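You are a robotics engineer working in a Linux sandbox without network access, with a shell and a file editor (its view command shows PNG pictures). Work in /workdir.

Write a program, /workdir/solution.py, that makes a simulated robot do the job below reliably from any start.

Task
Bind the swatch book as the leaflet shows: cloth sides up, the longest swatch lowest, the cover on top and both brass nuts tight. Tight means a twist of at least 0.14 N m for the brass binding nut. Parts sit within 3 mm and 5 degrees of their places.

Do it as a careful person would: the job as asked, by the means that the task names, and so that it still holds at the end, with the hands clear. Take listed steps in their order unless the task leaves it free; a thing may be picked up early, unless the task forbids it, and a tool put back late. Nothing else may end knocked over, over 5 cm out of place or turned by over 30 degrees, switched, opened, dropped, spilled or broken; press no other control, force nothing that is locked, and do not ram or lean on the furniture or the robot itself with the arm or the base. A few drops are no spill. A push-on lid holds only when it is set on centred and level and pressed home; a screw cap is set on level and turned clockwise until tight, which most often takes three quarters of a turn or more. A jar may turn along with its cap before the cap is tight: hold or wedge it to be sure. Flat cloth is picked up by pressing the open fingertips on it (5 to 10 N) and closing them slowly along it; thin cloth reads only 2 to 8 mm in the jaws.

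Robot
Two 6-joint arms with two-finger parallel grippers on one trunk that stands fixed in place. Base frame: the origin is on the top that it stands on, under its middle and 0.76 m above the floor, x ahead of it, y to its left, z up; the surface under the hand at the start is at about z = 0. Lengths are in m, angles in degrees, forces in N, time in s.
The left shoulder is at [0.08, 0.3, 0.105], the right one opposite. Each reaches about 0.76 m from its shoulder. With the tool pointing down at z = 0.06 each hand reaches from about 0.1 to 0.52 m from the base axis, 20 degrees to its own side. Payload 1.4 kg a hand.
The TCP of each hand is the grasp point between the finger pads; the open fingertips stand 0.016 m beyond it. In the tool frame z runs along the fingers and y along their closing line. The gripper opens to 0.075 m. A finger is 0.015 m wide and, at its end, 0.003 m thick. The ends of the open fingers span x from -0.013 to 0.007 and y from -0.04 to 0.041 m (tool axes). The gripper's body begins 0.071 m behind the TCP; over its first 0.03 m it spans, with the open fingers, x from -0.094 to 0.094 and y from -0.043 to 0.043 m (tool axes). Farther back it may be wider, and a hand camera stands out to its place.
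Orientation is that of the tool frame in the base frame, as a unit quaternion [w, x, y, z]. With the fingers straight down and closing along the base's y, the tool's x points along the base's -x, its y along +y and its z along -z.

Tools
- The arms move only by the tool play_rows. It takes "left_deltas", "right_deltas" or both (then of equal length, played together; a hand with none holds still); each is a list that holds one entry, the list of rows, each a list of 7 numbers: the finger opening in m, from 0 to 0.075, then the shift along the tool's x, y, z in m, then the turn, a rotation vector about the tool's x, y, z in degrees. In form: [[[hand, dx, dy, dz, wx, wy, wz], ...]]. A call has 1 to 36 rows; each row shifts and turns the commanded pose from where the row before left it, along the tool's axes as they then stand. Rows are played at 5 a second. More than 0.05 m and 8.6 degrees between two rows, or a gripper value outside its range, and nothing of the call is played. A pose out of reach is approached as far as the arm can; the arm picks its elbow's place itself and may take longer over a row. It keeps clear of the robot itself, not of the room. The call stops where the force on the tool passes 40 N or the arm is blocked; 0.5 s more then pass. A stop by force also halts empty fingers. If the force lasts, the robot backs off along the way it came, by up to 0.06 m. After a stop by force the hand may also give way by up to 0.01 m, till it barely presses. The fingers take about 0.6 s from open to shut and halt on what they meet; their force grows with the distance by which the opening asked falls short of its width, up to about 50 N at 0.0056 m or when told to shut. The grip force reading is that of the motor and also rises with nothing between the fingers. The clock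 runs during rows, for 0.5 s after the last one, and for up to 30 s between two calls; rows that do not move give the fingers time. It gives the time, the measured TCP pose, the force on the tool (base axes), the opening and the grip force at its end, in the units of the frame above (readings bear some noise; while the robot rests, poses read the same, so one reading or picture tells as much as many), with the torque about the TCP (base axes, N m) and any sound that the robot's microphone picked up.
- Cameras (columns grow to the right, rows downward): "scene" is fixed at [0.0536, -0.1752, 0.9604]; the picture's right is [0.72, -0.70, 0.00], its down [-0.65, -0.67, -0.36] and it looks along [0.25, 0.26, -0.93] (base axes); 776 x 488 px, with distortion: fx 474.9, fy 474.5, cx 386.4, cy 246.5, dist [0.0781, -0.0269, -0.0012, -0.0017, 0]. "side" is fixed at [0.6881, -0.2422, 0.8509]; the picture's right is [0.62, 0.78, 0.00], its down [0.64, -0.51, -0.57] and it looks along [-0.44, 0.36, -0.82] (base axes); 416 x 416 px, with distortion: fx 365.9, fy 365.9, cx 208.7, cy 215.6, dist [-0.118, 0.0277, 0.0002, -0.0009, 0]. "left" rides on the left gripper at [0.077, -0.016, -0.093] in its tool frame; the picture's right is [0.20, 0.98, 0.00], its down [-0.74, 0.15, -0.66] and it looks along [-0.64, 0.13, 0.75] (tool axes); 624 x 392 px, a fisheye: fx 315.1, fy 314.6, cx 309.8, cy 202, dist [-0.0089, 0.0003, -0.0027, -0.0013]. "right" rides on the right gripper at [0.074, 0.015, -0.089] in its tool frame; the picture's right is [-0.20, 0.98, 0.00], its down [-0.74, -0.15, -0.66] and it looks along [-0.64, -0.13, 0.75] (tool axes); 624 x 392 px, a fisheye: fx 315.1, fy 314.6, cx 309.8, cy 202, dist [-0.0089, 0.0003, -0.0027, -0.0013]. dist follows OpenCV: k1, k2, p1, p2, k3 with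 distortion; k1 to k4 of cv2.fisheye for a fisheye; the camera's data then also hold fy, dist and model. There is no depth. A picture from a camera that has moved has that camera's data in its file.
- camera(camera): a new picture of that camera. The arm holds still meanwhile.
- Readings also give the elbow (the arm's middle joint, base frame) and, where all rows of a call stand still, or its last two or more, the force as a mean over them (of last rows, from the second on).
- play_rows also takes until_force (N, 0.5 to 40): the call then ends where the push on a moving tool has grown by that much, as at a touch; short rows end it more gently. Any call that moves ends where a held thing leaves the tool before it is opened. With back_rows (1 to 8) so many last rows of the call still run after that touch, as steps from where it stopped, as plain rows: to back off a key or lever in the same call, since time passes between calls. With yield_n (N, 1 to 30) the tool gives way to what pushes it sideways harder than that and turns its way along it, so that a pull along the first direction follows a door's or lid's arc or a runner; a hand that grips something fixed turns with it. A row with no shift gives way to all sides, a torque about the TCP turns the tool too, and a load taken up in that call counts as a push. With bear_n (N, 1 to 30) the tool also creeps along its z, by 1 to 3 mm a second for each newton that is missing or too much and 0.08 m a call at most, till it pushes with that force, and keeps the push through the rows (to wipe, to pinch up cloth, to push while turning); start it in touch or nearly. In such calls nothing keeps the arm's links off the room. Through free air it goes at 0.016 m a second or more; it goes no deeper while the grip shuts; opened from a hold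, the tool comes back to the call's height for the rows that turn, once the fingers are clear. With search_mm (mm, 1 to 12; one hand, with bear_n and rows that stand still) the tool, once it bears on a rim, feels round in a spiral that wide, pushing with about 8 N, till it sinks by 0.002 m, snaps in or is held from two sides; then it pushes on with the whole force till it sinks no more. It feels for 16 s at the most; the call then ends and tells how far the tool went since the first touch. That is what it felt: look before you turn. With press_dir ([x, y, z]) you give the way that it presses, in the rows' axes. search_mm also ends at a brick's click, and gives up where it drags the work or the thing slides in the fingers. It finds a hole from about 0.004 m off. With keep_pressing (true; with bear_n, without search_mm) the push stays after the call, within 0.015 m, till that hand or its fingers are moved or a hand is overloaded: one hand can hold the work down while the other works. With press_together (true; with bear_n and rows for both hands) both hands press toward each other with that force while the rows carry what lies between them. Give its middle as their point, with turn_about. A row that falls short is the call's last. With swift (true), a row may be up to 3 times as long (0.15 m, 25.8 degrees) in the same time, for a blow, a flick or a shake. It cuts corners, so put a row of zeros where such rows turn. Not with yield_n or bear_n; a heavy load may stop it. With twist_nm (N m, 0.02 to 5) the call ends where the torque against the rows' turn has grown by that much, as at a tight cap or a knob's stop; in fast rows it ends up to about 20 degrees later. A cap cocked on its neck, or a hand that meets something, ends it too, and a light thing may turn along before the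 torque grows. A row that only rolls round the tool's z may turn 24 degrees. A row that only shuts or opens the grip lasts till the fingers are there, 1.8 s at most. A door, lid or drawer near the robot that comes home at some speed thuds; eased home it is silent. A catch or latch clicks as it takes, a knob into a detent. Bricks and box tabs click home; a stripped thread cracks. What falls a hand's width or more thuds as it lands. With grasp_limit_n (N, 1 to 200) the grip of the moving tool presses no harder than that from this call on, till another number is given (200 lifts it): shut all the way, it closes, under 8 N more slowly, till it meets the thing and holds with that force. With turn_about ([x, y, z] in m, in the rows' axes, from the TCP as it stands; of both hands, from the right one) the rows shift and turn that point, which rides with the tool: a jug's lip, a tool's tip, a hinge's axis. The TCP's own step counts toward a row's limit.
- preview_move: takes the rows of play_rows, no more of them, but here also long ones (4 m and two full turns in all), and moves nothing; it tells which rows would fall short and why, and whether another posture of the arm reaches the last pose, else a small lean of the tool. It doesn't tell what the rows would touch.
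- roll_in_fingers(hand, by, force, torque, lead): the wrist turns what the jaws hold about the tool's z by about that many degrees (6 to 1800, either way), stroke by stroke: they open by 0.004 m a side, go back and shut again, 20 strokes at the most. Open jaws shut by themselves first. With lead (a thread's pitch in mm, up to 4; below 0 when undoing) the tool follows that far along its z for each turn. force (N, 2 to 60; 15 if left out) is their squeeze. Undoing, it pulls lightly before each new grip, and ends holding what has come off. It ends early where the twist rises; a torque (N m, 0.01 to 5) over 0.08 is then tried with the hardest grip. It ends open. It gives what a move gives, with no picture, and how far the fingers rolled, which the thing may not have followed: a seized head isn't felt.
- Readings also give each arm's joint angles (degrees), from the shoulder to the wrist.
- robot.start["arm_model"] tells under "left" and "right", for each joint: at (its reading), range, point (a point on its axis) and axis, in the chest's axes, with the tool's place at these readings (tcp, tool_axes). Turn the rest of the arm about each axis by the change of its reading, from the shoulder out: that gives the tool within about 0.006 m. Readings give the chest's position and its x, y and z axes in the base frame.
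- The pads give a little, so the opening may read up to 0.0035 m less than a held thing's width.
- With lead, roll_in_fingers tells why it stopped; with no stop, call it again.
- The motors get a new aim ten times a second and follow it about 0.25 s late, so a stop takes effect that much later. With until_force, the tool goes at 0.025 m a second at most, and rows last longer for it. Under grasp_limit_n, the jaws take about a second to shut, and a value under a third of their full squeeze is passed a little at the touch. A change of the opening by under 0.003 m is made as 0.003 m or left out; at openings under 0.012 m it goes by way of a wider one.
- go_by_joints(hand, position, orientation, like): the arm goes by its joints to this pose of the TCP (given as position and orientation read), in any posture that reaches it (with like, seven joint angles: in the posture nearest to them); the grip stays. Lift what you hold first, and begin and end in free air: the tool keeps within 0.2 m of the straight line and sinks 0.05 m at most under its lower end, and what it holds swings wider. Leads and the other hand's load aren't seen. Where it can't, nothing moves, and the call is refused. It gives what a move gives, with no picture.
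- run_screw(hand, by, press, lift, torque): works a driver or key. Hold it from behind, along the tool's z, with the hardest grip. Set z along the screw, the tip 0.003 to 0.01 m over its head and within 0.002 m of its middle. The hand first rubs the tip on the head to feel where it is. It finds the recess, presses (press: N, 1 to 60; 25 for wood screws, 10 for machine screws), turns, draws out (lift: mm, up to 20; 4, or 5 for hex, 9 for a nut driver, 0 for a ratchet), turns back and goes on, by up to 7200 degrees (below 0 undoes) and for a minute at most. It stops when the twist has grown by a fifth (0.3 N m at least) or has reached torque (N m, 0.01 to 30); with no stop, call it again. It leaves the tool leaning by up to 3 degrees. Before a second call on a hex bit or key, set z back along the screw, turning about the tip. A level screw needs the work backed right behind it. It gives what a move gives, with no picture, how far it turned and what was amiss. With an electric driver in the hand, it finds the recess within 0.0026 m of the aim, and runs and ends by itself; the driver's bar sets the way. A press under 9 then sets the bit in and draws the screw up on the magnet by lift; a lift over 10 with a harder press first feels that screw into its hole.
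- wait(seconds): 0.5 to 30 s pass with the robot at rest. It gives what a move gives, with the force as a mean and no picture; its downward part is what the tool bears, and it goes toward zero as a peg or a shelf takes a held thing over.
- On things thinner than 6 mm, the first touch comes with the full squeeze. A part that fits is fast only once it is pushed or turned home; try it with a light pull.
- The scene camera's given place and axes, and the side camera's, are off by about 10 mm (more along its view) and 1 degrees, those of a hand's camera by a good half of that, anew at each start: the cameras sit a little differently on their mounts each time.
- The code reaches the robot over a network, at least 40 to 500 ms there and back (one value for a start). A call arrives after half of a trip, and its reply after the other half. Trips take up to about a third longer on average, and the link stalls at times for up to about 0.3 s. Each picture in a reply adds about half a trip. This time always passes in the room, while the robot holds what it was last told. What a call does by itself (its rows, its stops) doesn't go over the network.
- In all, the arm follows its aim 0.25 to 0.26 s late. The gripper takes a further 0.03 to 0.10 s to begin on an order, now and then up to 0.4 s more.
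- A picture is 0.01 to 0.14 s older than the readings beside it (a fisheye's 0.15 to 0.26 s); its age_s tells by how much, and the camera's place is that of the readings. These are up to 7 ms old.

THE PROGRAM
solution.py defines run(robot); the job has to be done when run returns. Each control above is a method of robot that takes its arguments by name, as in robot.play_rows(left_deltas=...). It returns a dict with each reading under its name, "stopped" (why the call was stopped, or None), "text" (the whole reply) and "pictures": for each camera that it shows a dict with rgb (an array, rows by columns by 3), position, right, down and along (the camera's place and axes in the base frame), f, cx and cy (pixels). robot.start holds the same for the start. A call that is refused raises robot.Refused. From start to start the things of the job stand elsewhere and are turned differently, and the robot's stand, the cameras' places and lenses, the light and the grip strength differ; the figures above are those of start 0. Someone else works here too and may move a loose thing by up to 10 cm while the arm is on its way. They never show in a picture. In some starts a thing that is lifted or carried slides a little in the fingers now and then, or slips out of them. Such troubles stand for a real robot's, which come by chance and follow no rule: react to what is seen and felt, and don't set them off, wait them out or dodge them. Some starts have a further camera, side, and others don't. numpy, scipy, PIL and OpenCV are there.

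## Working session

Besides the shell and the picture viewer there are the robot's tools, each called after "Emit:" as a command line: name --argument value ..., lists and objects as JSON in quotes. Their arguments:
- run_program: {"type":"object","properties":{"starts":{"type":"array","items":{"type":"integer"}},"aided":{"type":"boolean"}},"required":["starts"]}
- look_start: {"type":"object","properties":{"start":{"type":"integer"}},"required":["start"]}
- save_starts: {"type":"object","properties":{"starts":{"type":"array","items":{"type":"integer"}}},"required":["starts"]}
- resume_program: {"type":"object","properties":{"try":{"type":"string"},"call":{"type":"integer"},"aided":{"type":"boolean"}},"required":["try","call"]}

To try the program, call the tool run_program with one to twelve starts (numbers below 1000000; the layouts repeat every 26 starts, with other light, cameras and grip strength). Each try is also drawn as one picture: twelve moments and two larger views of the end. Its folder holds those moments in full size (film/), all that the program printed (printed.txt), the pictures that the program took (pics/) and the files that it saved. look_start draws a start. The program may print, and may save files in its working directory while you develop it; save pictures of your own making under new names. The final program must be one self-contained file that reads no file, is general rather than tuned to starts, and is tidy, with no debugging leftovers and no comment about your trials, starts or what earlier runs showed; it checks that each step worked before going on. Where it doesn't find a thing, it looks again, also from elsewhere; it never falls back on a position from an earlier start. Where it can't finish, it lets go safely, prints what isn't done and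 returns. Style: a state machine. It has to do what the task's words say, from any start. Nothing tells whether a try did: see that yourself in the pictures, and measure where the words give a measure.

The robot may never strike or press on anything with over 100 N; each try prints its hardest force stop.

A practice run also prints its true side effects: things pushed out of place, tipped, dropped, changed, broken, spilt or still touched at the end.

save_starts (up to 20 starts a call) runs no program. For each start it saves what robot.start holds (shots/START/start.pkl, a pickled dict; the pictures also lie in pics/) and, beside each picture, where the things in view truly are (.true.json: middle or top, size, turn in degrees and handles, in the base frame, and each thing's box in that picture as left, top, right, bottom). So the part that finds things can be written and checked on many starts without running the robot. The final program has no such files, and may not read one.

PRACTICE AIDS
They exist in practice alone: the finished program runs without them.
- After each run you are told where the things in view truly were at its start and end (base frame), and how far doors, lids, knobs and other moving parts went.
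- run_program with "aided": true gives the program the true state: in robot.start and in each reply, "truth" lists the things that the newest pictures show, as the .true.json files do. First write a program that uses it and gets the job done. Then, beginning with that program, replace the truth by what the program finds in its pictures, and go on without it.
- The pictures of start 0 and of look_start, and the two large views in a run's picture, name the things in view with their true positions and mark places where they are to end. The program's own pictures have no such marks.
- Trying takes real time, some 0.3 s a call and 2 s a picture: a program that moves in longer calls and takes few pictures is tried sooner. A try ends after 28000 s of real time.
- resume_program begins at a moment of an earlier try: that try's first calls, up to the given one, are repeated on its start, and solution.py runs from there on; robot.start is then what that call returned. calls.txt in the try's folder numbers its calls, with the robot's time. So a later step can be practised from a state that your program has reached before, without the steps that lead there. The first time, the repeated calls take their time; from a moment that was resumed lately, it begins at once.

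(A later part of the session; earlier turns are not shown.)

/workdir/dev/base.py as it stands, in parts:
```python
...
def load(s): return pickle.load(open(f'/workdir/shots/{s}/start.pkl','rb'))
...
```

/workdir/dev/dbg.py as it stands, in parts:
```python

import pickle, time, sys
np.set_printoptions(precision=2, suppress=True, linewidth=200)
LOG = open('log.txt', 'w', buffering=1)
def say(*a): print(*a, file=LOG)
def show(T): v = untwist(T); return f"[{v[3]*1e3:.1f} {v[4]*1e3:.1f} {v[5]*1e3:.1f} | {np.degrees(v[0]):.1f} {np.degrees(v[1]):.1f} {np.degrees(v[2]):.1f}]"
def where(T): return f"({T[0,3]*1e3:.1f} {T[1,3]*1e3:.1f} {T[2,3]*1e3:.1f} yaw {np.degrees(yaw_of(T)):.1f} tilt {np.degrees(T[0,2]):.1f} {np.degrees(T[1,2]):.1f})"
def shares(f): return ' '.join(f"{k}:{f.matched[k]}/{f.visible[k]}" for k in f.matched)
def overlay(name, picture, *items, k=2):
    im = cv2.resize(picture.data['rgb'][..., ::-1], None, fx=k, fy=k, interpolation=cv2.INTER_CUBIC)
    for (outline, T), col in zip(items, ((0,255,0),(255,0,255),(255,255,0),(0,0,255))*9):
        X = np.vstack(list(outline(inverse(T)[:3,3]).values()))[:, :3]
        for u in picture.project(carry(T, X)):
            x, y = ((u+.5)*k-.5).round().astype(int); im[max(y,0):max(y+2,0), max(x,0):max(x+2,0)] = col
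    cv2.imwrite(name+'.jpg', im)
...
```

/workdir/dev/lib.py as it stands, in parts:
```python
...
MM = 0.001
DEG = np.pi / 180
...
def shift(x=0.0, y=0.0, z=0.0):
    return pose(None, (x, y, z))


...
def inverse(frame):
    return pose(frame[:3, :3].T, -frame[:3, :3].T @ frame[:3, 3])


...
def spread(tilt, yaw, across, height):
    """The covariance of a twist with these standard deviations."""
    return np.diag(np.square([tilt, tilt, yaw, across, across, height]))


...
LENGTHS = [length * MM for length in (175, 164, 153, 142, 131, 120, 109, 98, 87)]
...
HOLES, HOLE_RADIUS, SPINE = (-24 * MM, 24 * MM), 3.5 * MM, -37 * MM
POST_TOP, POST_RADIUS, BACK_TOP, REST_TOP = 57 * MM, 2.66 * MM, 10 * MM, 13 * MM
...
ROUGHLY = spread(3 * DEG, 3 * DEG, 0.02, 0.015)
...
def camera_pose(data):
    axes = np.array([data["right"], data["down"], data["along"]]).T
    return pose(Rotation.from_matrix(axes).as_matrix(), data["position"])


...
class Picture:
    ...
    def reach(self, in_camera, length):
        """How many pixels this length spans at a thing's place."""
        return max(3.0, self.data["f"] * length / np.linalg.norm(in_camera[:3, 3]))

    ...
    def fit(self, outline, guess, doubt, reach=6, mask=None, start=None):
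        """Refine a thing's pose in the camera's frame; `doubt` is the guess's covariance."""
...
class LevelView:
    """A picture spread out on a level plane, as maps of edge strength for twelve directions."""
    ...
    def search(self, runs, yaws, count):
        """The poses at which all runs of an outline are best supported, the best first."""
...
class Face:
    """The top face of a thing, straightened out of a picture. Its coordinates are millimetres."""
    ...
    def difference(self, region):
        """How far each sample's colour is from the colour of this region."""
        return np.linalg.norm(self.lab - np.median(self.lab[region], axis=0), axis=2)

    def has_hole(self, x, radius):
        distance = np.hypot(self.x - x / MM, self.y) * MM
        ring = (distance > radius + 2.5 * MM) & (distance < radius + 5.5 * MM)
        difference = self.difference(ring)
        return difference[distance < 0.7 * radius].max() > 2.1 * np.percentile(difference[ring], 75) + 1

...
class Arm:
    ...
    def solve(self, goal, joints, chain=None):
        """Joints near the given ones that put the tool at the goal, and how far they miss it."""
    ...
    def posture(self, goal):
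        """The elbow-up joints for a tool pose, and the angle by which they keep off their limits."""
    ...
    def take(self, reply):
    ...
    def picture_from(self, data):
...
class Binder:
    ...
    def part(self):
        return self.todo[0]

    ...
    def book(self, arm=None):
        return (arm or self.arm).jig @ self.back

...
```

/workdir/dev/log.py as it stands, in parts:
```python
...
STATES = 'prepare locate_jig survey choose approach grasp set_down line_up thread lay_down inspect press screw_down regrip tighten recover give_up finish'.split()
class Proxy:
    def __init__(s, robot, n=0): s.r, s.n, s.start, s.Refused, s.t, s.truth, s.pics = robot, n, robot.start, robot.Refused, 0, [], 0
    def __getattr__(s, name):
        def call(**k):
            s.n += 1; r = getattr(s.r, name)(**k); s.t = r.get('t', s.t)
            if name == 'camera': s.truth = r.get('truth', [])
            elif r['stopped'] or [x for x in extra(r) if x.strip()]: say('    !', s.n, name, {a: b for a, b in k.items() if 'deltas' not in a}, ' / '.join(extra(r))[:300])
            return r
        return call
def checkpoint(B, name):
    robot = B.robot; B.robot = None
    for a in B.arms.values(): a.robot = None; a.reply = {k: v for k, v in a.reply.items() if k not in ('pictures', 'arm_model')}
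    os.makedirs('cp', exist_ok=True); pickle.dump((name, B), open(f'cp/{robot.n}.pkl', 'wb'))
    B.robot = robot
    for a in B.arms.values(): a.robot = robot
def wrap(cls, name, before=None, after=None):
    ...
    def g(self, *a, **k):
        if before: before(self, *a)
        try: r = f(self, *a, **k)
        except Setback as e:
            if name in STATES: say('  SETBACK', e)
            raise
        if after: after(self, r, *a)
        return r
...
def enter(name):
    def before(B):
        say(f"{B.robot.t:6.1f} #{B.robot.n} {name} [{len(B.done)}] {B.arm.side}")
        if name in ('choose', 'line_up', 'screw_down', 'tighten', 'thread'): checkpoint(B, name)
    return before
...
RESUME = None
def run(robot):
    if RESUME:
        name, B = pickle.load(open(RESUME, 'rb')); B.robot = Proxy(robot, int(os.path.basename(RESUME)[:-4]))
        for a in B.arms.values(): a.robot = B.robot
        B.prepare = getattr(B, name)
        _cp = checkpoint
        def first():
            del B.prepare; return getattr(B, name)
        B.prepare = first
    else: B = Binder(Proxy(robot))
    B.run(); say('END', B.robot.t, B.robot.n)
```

View /workdir/v/a.png

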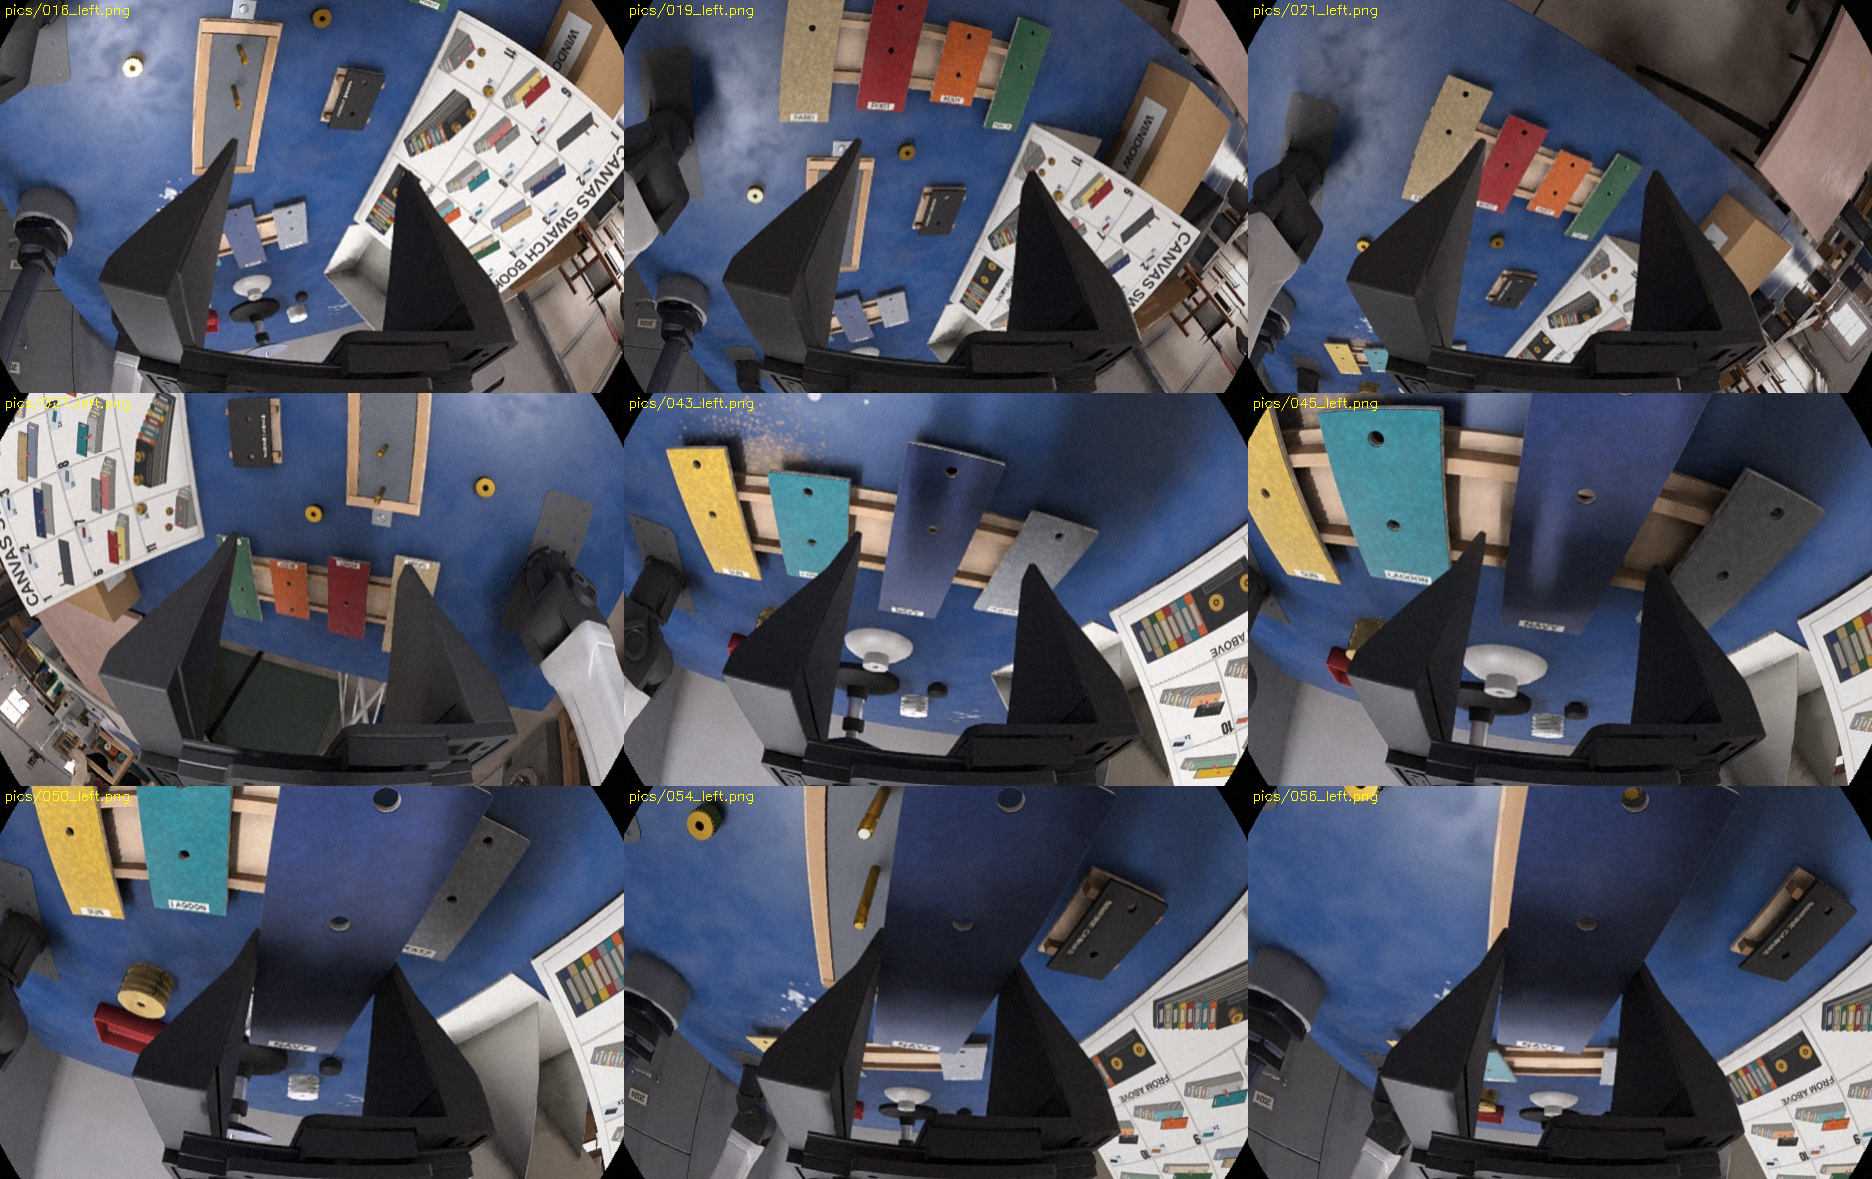

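```bash
cd /workdir; python3 - <<'EOF'
s=open('dev/log.py').read()
s=s.replace("""            if name == 'camera': s.truth""","""            if RECORD: pickle.dump((s.n, name, {a: b for a, b in k.items() if 'deltas' not in a}, {**r, 'pictures': {c: {**p, 'rgb': None} for c, p in r.get('pictures', {}).items()}}), RECORD); RECORD.flush()
            if name == 'camera': s.truth""")
s=s.replace("class Proxy:","RECORD = None\nMOST_SETBACKS = 3\nclass Proxy:")
s=s.replace("""def run(robot):
""","""def run(robot):
    global RECORD
    if not os.environ.get('REPLAY'):
        RECORD = open('replies.pkl', 'wb'); pickle.dump((0, 'start', {}, robot.start), RECORD)
""")
s=s.replace("if name in ('choose', 'line_up', 'screw_down', 'tighten', 'thread'): checkpoint(B, name)","if not os.environ.get('REPLAY'): checkpoint(B, name)")
s=s.replace("            if name in STATES: say('  SETBACK', e)\n","            if name in STATES and after is None and before is not clear: say('  SETBACK', e)\n")
open('dev/log.py','w').write(s)
s=open('dev/dbg.py').read()
s=s.replace("import pickle, time, sys","import pickle, time, sys, os").replace("LOG = open('log.txt', 'w', buffering=1)","LOG = sys.stdout if os.environ.get('REPLAY') else open('log.txt', 'w', buffering=1)")
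open('dev/dbg.py','w').write(s)
EOF
cat > dev/off.py <<'EOF'
"""offline access to a run: exec the library + dev logging, load checkpoints, replay replies"""
import os, sys, glob, json, pickle
os.environ['REPLAY']='1'
exec(compile(''.join(open(f).read() for f in sorted(glob.glob('/workdir/src/*.py'))+['/workdir/dev/dbg.py','/workdir/dev/log.py']),'lib_all','exec'))
def folder(run): return glob.glob(f'/workdir/runs/{run}*')[0] if not os.path.isdir(f'/workdir/runs/{run}') else f'/workdir/runs/{run}'
def cp(run, n):
    have=sorted(int(os.path.basename(f)[:-4]) for f in glob.glob(folder(run)+'/cp/*.pkl')); n=max(k for k in have if k<=n)
    name,B=pickle.load(open(folder(run)+f'/cp/{n}.pkl','rb')); return name,B,n
def pic(run, file, B, opening=.075):
    d=json.load(open(folder(run)+f'/pics/{file}.json')); d['rgb']=cv2.imread(folder(run)+f'/pics/{file}.png')[...,::-1].copy()
    side=file.split('_')[1]
    if side not in B.arms: return Picture(d)
    a=B.arms[side]; read=camera_pose(d)@inverse(a.nominal_mount); a.joints=a.solve(read,a.posture(read)[0],a.chain)[0]; a.opening=opening; B.arm=a
    return a.picture_from(d)
class Replay:
    class Refused(Exception): pass
    def __init__(s, run, n=0):
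        s.dir=folder(run); f=open(s.dir+'/replies.pkl','rb'); s.R=[]
        try:
            while True: s.R.append(pickle.load(f))
        except EOFError: pass
        s.start=s.R.pop(0)[3]; files=[f for f in sorted(glob.glob(s.dir+'/pics/*.png')) if not os.path.basename(f).startswith('000')]
        cams=[r for r in s.R if r[1]=='camera']; s.files={r[0]:f for r,f in zip(cams,files)}; s.seek(n)
    def seek(s,n): s.i=sum(r[0]<=n for r in s.R)
    def __getattr__(s, name):
        def call(**k):
            if s.i>=len(s.R): raise SystemExit('replay ended')
            n,what,args,r=s.R[s.i]
            if name=='camera':
                while what!='camera':
                    for a in s.B.arms.values(): a.take(r)
                    s.i+=1; n,what,args,r=s.R[s.i]
                s.i+=1; c=args['camera']
                if c!=k['camera']: raise SystemExit(f'replay diverged at {n}')
                return {**r,'pictures':{c:{**r['pictures'][c],'rgb':cv2.imread(s.files[n])[...,::-1].copy()}}}
            if what=='camera': return [x for x in s.R[:s.i] if x[1]!='camera'][-1][3]
            s.i+=1; return r
        return call
def resume(run, n=None):
    if n is None: R=Replay(run); B=Binder(Proxy(R)); R.B=B; return B.prepare,B
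    name,B,n=cp(run,n); R=Replay(run,n); R.B=B; B.robot=Proxy(R,n)
    for a in B.arms.values(): a.robot=B.robot
    return getattr(B,name),B
def steps(state, count):
    for _ in range(count):
        state=state()
        if not state: break
    return state
def at(run, n):
    """Binder and picture of camera call n"""
    name,B,k=cp(run,n-1); R=Replay(run); B.robot=Proxy(R,n)
    for a in B.arms.values():
        a.robot=B.robot; last=[x for x in R.R if x[0]<n and x[1]!='camera']
        if last: a.take(last[-1][3])
    _,_,args,r=[x for x in R.R if x[0]==n][0]; c=args['camera']; d={**r['pictures'][c],'rgb':cv2.imread(R.files[n])[...,::-1].copy()}; B.robot.truth=r.get('truth',[])
    if c not in B.arms: return B,Picture(d)
    B.arm=B.arms[c]; return B,B.arm.picture_from(d)
def view(p,*items,name='a',k=2):
    overlay('/tmp/ov',p,*items,k=k); cv2.imwrite(f'/workdir/v/{name}.png',cv2.imread('/tmp/ov.jpg'))
EOF
cat > /tmp/d1.py <<'EOF'
exec(open('/workdir/dev/off.py').read())
name,B,n=cp('011_start1',60)
p=pic('011_start1','070_left',B,.075); part=B.part
guess=inverse(p.eye)@B.book()@part.seat
F=[p.fit(part.outline, guess, spread(5*DEG,2*DEG,2*MM,20*MM),5,start=guess@shift(z=h)) for h in np.arange(0,POST_TOP-part.seat[2,3],5*MM)]
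for f in F: print(show(inverse(guess)@f.in_camera),shares(f),round(f.score))
view(p,(part.outline,max(F,key=lambda f:f.score).in_camera),(part.outline,guess))
p=pic('011_start1','021_left',B)
hole_end = partial(plate_outline, LENGTHS[-1], with_end=False); runs = [run[::2] for run in hole_end(None).values()]
for frame in LevelView(p,.012).search(runs,np.arange(0,360,3)*DEG,6):
    g=inverse(p.eye)@frame; f=p.fit(hole_end,g,ROUGHLY,p.reach(g,.003)); face=Face(p,f.in_camera,(-45,165),(-26,27)); cloth=(np.abs(face.x)<33)&(face.y>-12)&(face.y<23)
    print(where(p.eye@f.in_camera),shares(f),np.percentile(face.difference(cloth)[cloth],80),[face.has_hole(x,HOLE_RADIUS) for x in HOLES])
EOF
python3 /tmp/d1.py
```

```text
[-5.0 -0.4 5.3 | -0.6 -0.3 -0.0] spine:17/18 near:42/50 far:48/50 hole 0:10/20 hole 1:8/20 end:14/14 87
[-1.2 -0.5 5.5 | -0.2 0.7 0.1] spine:3/18 near:46/50 far:48/50 hole 0:8/20 hole 1:5/20 end:14/14 79
[0.5 -0.3 8.9 | -7.3 0.6 0.1] spine:1/18 near:41/50 far:47/50 hole 0:7/20 hole 1:6/20 end:4/14 68
[1.7 -0.2 9.5 | -8.2 0.6 0.1] spine:4/18 near:41/50 far:47/50 hole 0:7/20 hole 1:6/20 end:4/14 67
[0.6 0.5 20.0 | 0.1 -0.5 0.2] spine:4/18 near:41/50 far:4/50 hole 0:9/20 hole 1:10/20 end:0/14 37
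[0.1 0.9 28.6 | 2.9 0.2 0.1] spine:1/18 near:38/50 far:36/50 hole 0:13/20 hole 1:10/20 end:2/14 66
[0.2 0.9 28.8 | 2.0 0.2 0.1] spine:3/18 near:36/50 far:36/50 hole 0:9/20 hole 1:10/20 end:3/14 63
[2.9 1.3 32.8 | -6.8 0.3 0.1] spine:3/18 near:33/50 far:36/50 hole 0:10/20 hole 1:10/20 end:2/14 61
[3.6 1.1 33.8 | -7.9 -3.7 -1.4] spine:1/18 near:15/50 far:34/50 hole 0:10/20 hole 1:11/20 end:9/14 54
(394.5 420.3 14.1 yaw -88.3 tilt 1.3 -0.6) spine:18/18 near:22/25 far:25/25 hole 0:14/20 hole 1:15/20 3.2705271 [np.True_, np.True_]
(222.5 448.2 19.1 yaw -88.8 tilt 0.7 -0.6) spine:18/18 near:17/25 far:20/23 hole 0:19/20 hole 1:15/20 2.280615 [np.True_, np.True_]
(309.4 433.8 13.5 yaw -88.1 tilt 0.8 -0.9) spine:18/18 near:18/18 far:25/25 hole 0:12/20 hole 1:10/20 3.1283774 [np.True_, np.True_]
(477.7 450.6 15.0 yaw -88.6 tilt 0.6 0.2) spine:18/18 near:17/25 far:25/25 hole 0:17/20 hole 1:12/20 2.3808167 [np.True_, np.True_]
(398.2 393.3 9.6 yaw 92.0 tilt 0.2 -0.8) spine:18/18 near:25/25 far:20/25 hole 0:9/20 hole 1:0/20 3.1362796 [np.False_, np.False_]
(365.3 413.3 12.4 yaw -88.5 tilt 0.1 -0.4) spine:10/18 near:25/25 far:11/25 hole 0:9/20 hole 1:12/20 30.69733 [np.False_, np.False_]
```

View /workdir/v/a.png

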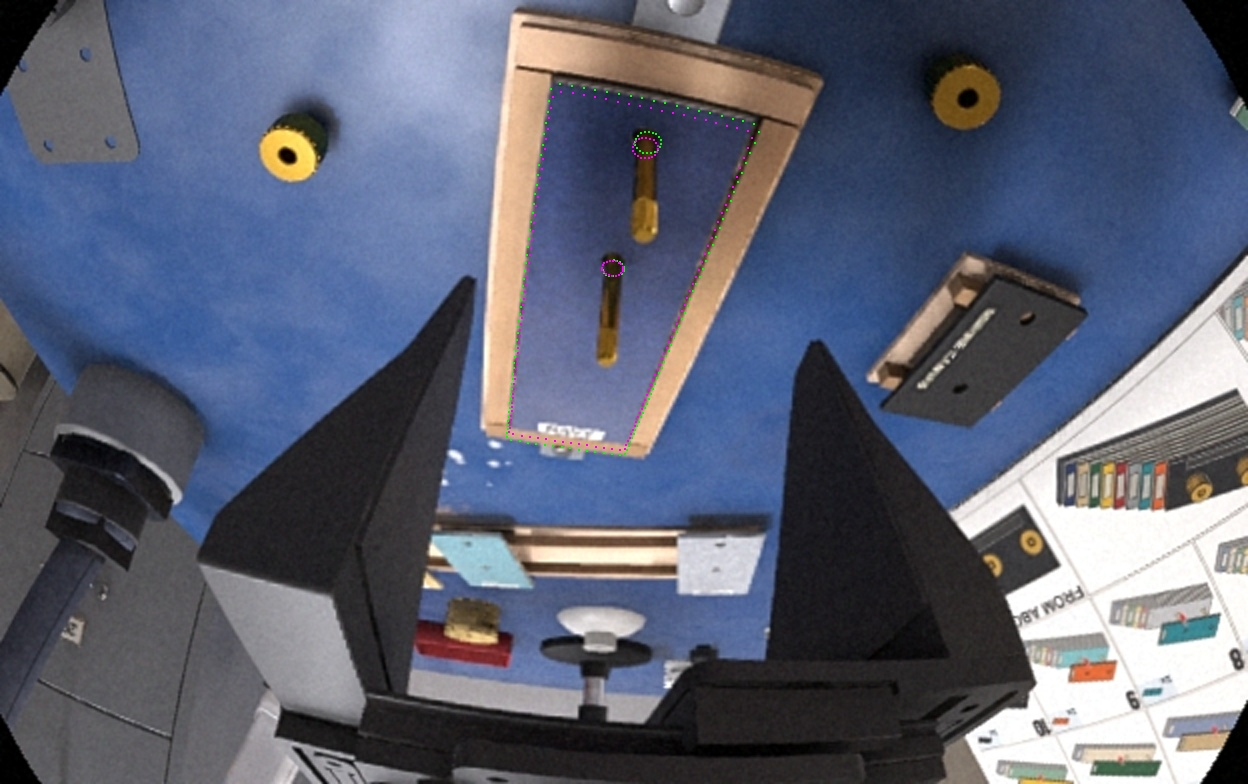

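```bash
cd /workdir; ls; wc -l src/*.py dev/*.py; ls runs
```

```text
__pycache__
build.sh
dev
pics
runs
shots
solution.py
src
start0
v
   202 src/a_head.py
   140 src/b_picture.py
   150 src/c_find.py
   269 src/d_arm.py
   102 src/e_parts.py
   437 src/f_binder.py
    55 dev/base.py
    16 dev/cal1.py
    32 dev/cal2.py
    59 dev/cal3.py
    21 dev/cover.py
    19 dev/dbg.py
    55 dev/exp_1.py
    56 dev/exp_2.py
    28 dev/exp_3.py
    65 dev/exp_4.py
    36 dev/exp_head.py
    53 dev/fing.py
    62 dev/fit0.py
    11 dev/fr.py
    26 dev/geo.py
  1300 dev/lib.py
    84 dev/log.py
     9 dev/mont.py
    18 dev/mount.py
    59 dev/off.py
    25 dev/plan0.py
    29 dev/plan1.py
    20 dev/reach.py
    24 dev/sv.py
    16 dev/t1.py
    34 dev/t2.py
    34 dev/t3.py
    11 dev/t3b.py
    16 dev/t4.py
    11 dev/t5.py
    11 dev/t5b.py
    15 dev/t6.py
  3610 total
003_start25
004_start0
005_start0
006_start0
007_start0
007_start26
007_start52
008_start0
008_start1
008_start2
008_start26
008_start3
008_start4
008_start5
008_start6
009_start10
009_start12
009_start16
009_start19
009_start25
009_start3
010_start0
010_start1
010_start2
010_start25
011_start1
```

```bash
cd /workdir; cat src/a_head.py src/b_picture.py
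```

```text
"""Bind the canvas swatch book: swatches, longest first, then the cover and the two nuts."""
from dataclasses import dataclass
from functools import partial
from itertools import chain, islice, product

import cv2
import numpy as np
from scipy.spatial import cKDTree
from scipy.spatial.transform import Rotation

MM = 0.001
DEG = np.pi / 180


# --------------------------------------------------------------------------------------------
# Poses are 4 x 4 matrices. A twist is a rotation vector followed by a shift.
# --------------------------------------------------------------------------------------------

def pose(axes=None, origin=(0, 0, 0)):
    result = np.eye(4)
    if axes is not None:
        result[:3, :3] = axes
    result[:3, 3] = origin
    return result


def twist(vector):
    return pose(cv2.Rodrigues(np.array(vector[:3], float))[0], vector[3:])


def untwist(frame):
    return np.r_[Rotation.from_matrix(frame[:3, :3]).as_rotvec(), frame[:3, 3]]


def shift(x=0.0, y=0.0, z=0.0):
    return pose(None, (x, y, z))


def turn(x=0.0, y=0.0, z=0.0):
    return twist((x, y, z, 0, 0, 0))


def inverse(frame):
    return pose(frame[:3, :3].T, -frame[:3, :3].T @ frame[:3, 3])


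def carry(frame, points):
    return np.asarray(points, float) @ frame[:3, :3].T + frame[:3, 3]


def flat(x, y, z, yaw):
    return shift(x, y, z) @ turn(z=yaw)


def yaw_of(frame):
    return np.arctan2(frame[1, 0], frame[0, 0])


def tilt_of(frame):
    return np.arccos(np.clip(frame[2, 2], -1, 1))


def levelled(frame, z):
    return flat(frame[0, 3], frame[1, 3], z, yaw_of(frame))


def apart(one, other):
    return np.linalg.norm((one - other)[:2, 3])


def wrapped(angle):
    return (angle + np.pi) % (2 * np.pi) - np.pi


def adjoint(frame):
    """The matrix that takes a twist from the frame's own axes to its parent's."""
    axes, origin = frame[:3, :3], frame[:3, 3]
    return np.block([[axes, np.zeros((3, 3))], [np.cross(origin, axes.T).T, axes]])


def spread(tilt, yaw, across, height):
    """The covariance of a twist with these standard deviations."""
    return np.diag(np.square([tilt, tilt, yaw, across, across, height]))


def blend(start, end, share):
    step = untwist(inverse(start) @ end)
    return start @ twist(step * share)


# --------------------------------------------------------------------------------------------
# The kit. A plate's frame lies in its top face, midway between its holes, with x to its free
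# end. The jig's frame lies on the table, midway between its posts, with x along the book.
# --------------------------------------------------------------------------------------------

LENGTHS = [length * MM for length in (175, 164, 153, 142, 131, 120, 109, 98, 87)]
WIDTH, THICKNESS, LABEL = 55 * MM, 4 * MM, 9.5 * MM
HOLES, HOLE_RADIUS, SPINE = (-24 * MM, 24 * MM), 3.5 * MM, -37 * MM
POST_TOP, POST_RADIUS, BACK_TOP, REST_TOP = 57 * MM, 2.66 * MM, 10 * MM, 13 * MM
NUT_RADIUS, NUT_HEIGHT, NUT_BORE, THREAD_PITCH = 10.45 * MM, 14 * MM, 2.9 * MM, 1 * MM
JIG_MIDDLE = 53.3 * MM
BENCH = (0.0, 0.62), (-0.38, 0.64)
LEAFLET_FOOT, LEAFLET_LEAN = 0.52, 0.5

FINGER_EDGES = np.array([[4.23, 0.25, 17.18], [-7.57, -0.34, 14.56], [-55.45, 2.44, -39.83],
                         [5.78, 2.55, 16.25], [5.87, 7.42, -11.16], [6.0, 21.48, -45.13]]) * MM
FINGERTIP, WIDE_OPEN, TRAVEL = 16 * MM, 75 * MM, 100 * MM
HAND = np.array(list(product((-0.094, 0.094), (-0.043, 0.043), (-0.071, -0.12))))
DOWNWARD = pose(np.diag([-1.0, 1.0, -1.0]))
ROUGHLY = spread(3 * DEG, 3 * DEG, 0.02, 0.015)


# --------------------------------------------------------------------------------------------
# Outlines: what a camera at `eye` sees of a thing, as named runs of points with tangents.
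# --------------------------------------------------------------------------------------------

def line(start, end, count, margin=2 * MM):
    start, end = np.array(start, float), np.array(end, float)
    length = np.linalg.norm(end - start)
    along = (end - start) / length
    steps = np.linspace(margin, length - margin, count)[:, None]
    return np.hstack([start + steps * along, np.tile(along, (count, 1))])


def arc(centre, radius, count, middle=0.0, span=2 * np.pi):
    angle = middle + ((np.arange(count) + 0.5) / count - 0.5) * span
    cos, sin, zero = np.cos(angle), np.sin(angle), np.zeros(count)
    return np.c_[np.array(centre) + radius * np.c_[cos, sin, zero], -sin, cos, zero]


def cylinder_sides(x, radius, low, high, eye, count):
    away = np.arctan2(-eye[1], x - eye[0])
    touch = np.pi / 2 + np.arcsin(min(1.0, radius / max(np.hypot(eye[1], x - eye[0]), MM)))
    feet = [(x + radius * np.cos(angle), radius * np.sin(angle)) for angle in (away - touch, away + touch)]
    return np.vstack([line((*foot, low), (*foot, high), count, MM) for foot in feet]), away


def plate_outline(length, eye, with_end=True):
    end, half = SPINE + length, WIDTH / 2
    count = round(length / (3.5 * MM))
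    runs = {"spine": line((SPINE, half, 0), (SPINE, -half, 0), 18),
            "near": line((SPINE, -half, 0), (end, -half, 0), count),
            "far": line((end, half, 0), (SPINE, half, 0), count),
            "hole 0": arc((HOLES[0], 0, 0), HOLE_RADIUS, 20),
            "hole 1": arc((HOLES[1], 0, 0), HOLE_RADIUS, 20)}
    if with_end:
        runs["end"] = line((end, -half, 0), (end, half, 0), 14)
    return runs


def jig_outline(eye):
    inner, rails, board = np.array([[91.2, 29.55, 9.0], [103.2, 39.9, 8.6], [105.1, 42.9, 4.7]]) * MM
    middle = np.array([JIG_MIDDLE, 0, 0])
    runs = {"inner": [], "outer": []}
    for axis, count in ((0, 16), (1, 40)):
        for sign in (1, -1):
            out = sign * (eye - middle)[axis]
            outermost = max((rails, board, board * (1, 1, 0)),
                            key=lambda edge: (edge[axis] - out) / (eye[2] - edge[2]))
            for name, edge in (("inner", inner), ("outer", outermost)):
                ends = np.tile(edge, (2, 1))
                ends[:, axis] *= sign
                ends[0, 1 - axis] *= -1
                runs[name].append(line(*(ends + middle), count, 4 * MM))
    return {name: np.vstack(parts) for name, parts in runs.items()}


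def posts_outline(stack_top, indices, eye):
    runs = {}
    for index in indices:
        sides, away = cylinder_sides(HOLES[index], POST_RADIUS, stack_top, POST_TOP - 1.5 * MM, eye, 12)
        tip = arc((HOLES[index], 0, POST_TOP - 2.3 * MM), POST_RADIUS, 8, away, np.pi)
        runs[f"post {index}"] = np.vstack([sides, tip])
    return runs


def nut_outline(eye):
    """The nut's frame lies in its top face."""
    sides, away = cylinder_sides(0, NUT_RADIUS, -NUT_HEIGHT, 0, eye, 5)
    return {"rim": arc((0, 0, 0), NUT_RADIUS, 48), "bore": arc((0, 0, 0), NUT_BORE, 20), "sides": sides}


def finger_outline(opening, eye):
    corner = FINGER_EDGES + (0, opening / 2, 0)
    run = np.vstack([line(corner[0], corner[1], 6, 1.5 * MM), line(corner[1], corner[2], 20, 3 * MM),
                     line(corner[3], corner[4], 12, 1.5 * MM), line(corner[4], corner[5], 20, 3 * MM),
                     line(corner[0], corner[3], 2, 0.5 * MM)])
    return {"one": run, "other": run * (1, -1, 1, 1, -1, 1)}


def box_edges(x_range, y_range, z_range):
    """Points along the top and bottom rims of a box."""
    corners = [(x_range[0], y_range[0]), (x_range[1], y_range[0]), (x_range[1], y_range[1]), (x_range[0], y_range[1])]
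    return np.vstack([line((*corners[i - 1], z), (*corners[i], z), 12, 0)[:, :3] for i in range(4) for z in z_range])


def patch(x_range, half_width):
    """Points that cover a level rectangle."""
    xs, ys = (np.linspace(low, high, int((high - low) / (8 * MM)) + 2) for low, high in (x_range, (-half_width, half_width)))
    return np.array([(x, y, 0) for x in xs for y in ys])


# --------------------------------------------------------------------------------------------
# Pictures, and fitting outlines to their edges
# --------------------------------------------------------------------------------------------

def camera_pose(data):
    axes = np.array([data["right"], data["down"], data["along"]]).T
    return pose(Rotation.from_matrix(axes).as_matrix(), data["position"])


@dataclass
class Fit:
    """An outline laid on a picture."""
    in_camera: np.ndarray
    information: np.ndarray
    matched: dict
    visible: dict
    score: float

    def share(self, *names):
        names = names or self.matched
        return sum(self.matched[name] for name in names) / max(1, sum(self.visible[name] for name in names))

    def count(self, *names):
        return sum(self.matched[name] for name in names or self.matched)


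class Picture:
    def __init__(self, data, eye=None):
        self.data = data
        self.eye = camera_pose(data) if eye is None else eye
        colour = cv2.cvtColor(data["rgb"].astype(np.float32) / 255, cv2.COLOR_RGB2Lab)
        self.lab = cv2.GaussianBlur(colour, (0, 0), 0.6)
        self.lens = np.zeros(colour.shape[:2], np.uint8)
        self.lens[2:-2, 2:-2] = 1
        if data.get("model") == "fisheye":
            rows, columns = np.indices(self.lens.shape)
            self.lens[np.hypot(columns - data["cx"], rows - data["cy"]) > 0.98 * data["f"]] = 0
        self.clear = self.lens.copy()

    def project(self, points):
        """Pixels of points that are given in the camera's frame."""
        x, y, z = np.moveaxis(points, -1, 0)
        k = np.r_[self.data.get("dist", ()), np.zeros(5)]
        if self.data.get("model") == "fisheye":
            radius = np.hypot(x, y) + 1e-12
            angle = np.minimum(np.arctan2(radius, z), 1.5)
            scale = angle * np.polyval([k[3], k[2], k[1], k[0], 1], angle ** 2) / radius
            u, v = x * scale, y * scale
        else:
            x, y = (np.clip(value / np.maximum(z, 1e-6), -1.2, 1.2) for value in (x, y))
            square = x * x + y * y
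            scale = np.polyval([k[4], k[1], k[0], 1], square)
            u = x * scale + 2 * k[2] * x * y + k[3] * (square + 2 * x * x)
            v = y * scale + k[2] * (square + 2 * y * y) + 2 * k[3] * x * y
        return np.stack([self.data["f"] * u + self.data["cx"],
                         self.data.get("fy", self.data["f"]) * v + self.data["cy"]], -1)

    def reach(self, in_camera, length):
        """How many pixels this length spans at a thing's place."""
        return max(3.0, self.data["f"] * length / np.linalg.norm(in_camera[:3, 3]))

    @staticmethod
    def sample(image, pixels, method=cv2.INTER_LINEAR):
        grid = np.asarray(pixels, np.float32)
        values = cv2.remap(image, grid.reshape(len(grid), -1, 2), None, method)
        return values.reshape(grid.shape[:-1] + image.shape[2:])

    def without(self, *bodies, mask=None):
        """The mask of usable pixels, less these convex bodies (points in the camera's frame)."""
        mask = (self.clear if mask is None else mask).copy()
        for body in bodies:
            hull = cv2.convexHull(self.project(body).round().astype(np.int32))
            cv2.fillConvexPoly(mask, hull, 0)
            cv2.polylines(mask, [hull], True, 0, 5)
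        return mask

    def directions(self, points, tangents):
        pixels = self.project(points)
        along = self.project(points + 1e-4 * tangents) - pixels
        along /= np.linalg.norm(along, axis=-1, keepdims=True) + 1e-12
        return pixels, along, np.stack([-along[..., 1], along[..., 0]], -1)

    def nearest_edges(self, points, tangents, reach, mask):
        """For each outline point, the best colour edge within `reach` pixels across the outline."""
        pixels, along, across = self.directions(points, tangents)
        steps = np.arange(-reach - 1, reach + 1.01, 0.5)
        grid = pixels[:, None] + steps[None, :, None] * across[:, None]
        profile = sum(self.sample(self.lab, grid + side * along[:, None], cv2.INTER_CUBIC) for side in (-1, 0, 1)) / 3
        slope = np.linalg.norm(profile[:, 2:] - profile[:, :-2], axis=2)
        steps, before, here, after = steps[2:-2], slope[:, :-2], slope[:, 1:-1], slope[:, 2:]
        usable = self.sample(mask, grid[:, 2:-2], cv2.INTER_NEAREST) > 0
        peaks = usable & (here >= before) & (here >= after) & (here > 1.5)
        score = peaks * np.sqrt(here) * np.exp(-0.5 * (steps / (0.8 * reach)) ** 2)
        best = (np.arange(len(points)), score.argmax(1))
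        bend = before[best] - 2 * here[best] + after[best] - 1e-6
        offset = steps[best[1]] + 0.25 * (before[best] - after[best]) / bend
        visible = usable[:, len(steps) // 2]
        return pixels + offset[:, None] * across, across, visible & (score[best] > 0), visible, here[best]

    def fit(self, outline, guess, doubt, reach=6, mask=None, start=None):
        """Refine a thing's pose in the camera's frame; `doubt` is the guess's covariance."""
        mask = self.clear if mask is None else mask
        prior = np.linalg.inv(doubt)
        found = guess if start is None else start
        for width in [wide for wide in (14, 10, 8, 6, 5, 4, 3, 3) if wide <= reach] + [2, 2, 2]:
            runs = outline(inverse(found)[:3, 3])
            points, tangents = np.hsplit(np.vstack(list(runs.values())), 2)
            edges, across, met, visible, strength = self.nearest_edges(
                carry(found, points), tangents @ found[:3, :3].T, width, mask)
            trust = met * strength ** 2 / (strength ** 2 + 9) / (0.5 * width) ** 2
            for _ in range(3):
                seen = carry(found, points)
                pixels = self.project(seen)
                error = np.sum((pixels - edges) * across, 1)
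                pull = np.stack([np.sum((self.project(seen + 1e-6 * axis) - pixels) * across, 1) / 1e-6
                                 for axis in found[:3, :3].T], 1)
                jacobian = np.hstack([np.cross(points, pull), pull])
                weight = trust / (1 + (error / (0.25 * width)) ** 2)
                information = jacobian.T @ (jacobian * weight[:, None])
                gradient = jacobian.T @ (weight * error) + prior @ untwist(inverse(guess) @ found)
                found = found @ twist(-np.linalg.solve(information + prior, gradient))
        names = np.repeat(list(runs), [len(run) for run in runs.values()])
        close = met & (np.abs(error) < 0.8)
        return Fit(found, information, {name: int(close[names == name].sum()) for name in runs},
                   {name: int(visible[names == name].sum()) for name in runs},
                   np.sum(close * strength / (strength + 8)))

    def best_shift(self, outline, guess, axes, extent, step, mask=None):
        """The guess, moved over a grid along two of its axes to where edges support it best."""
        mask = self.clear if mask is None else mask
        points, tangents = np.hsplit(np.vstack(list(outline(inverse(guess)[:3, 3]).values())), 2)
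        steps = np.arange(-extent, extent + step / 2, step)
        offsets = np.stack(np.meshgrid(steps, steps), -1).reshape(-1, 2) @ np.asarray(axes)
        pixels, _, across = self.directions(carry(guess, points + offsets[:, None]), tangents @ guess[:3, :3].T)
        soft = cv2.GaussianBlur(self.lab, (0, 0), 1.0)
        contrast = np.linalg.norm(self.sample(soft, pixels + 1.5 * across) - self.sample(soft, pixels - 1.5 * across), axis=2)
        support = np.where(self.sample(mask, pixels, cv2.INTER_NEAREST) > 0, contrast / (contrast + 8), 0.2)
        return guess @ shift(*offsets[support.sum(1).argmax()])
```

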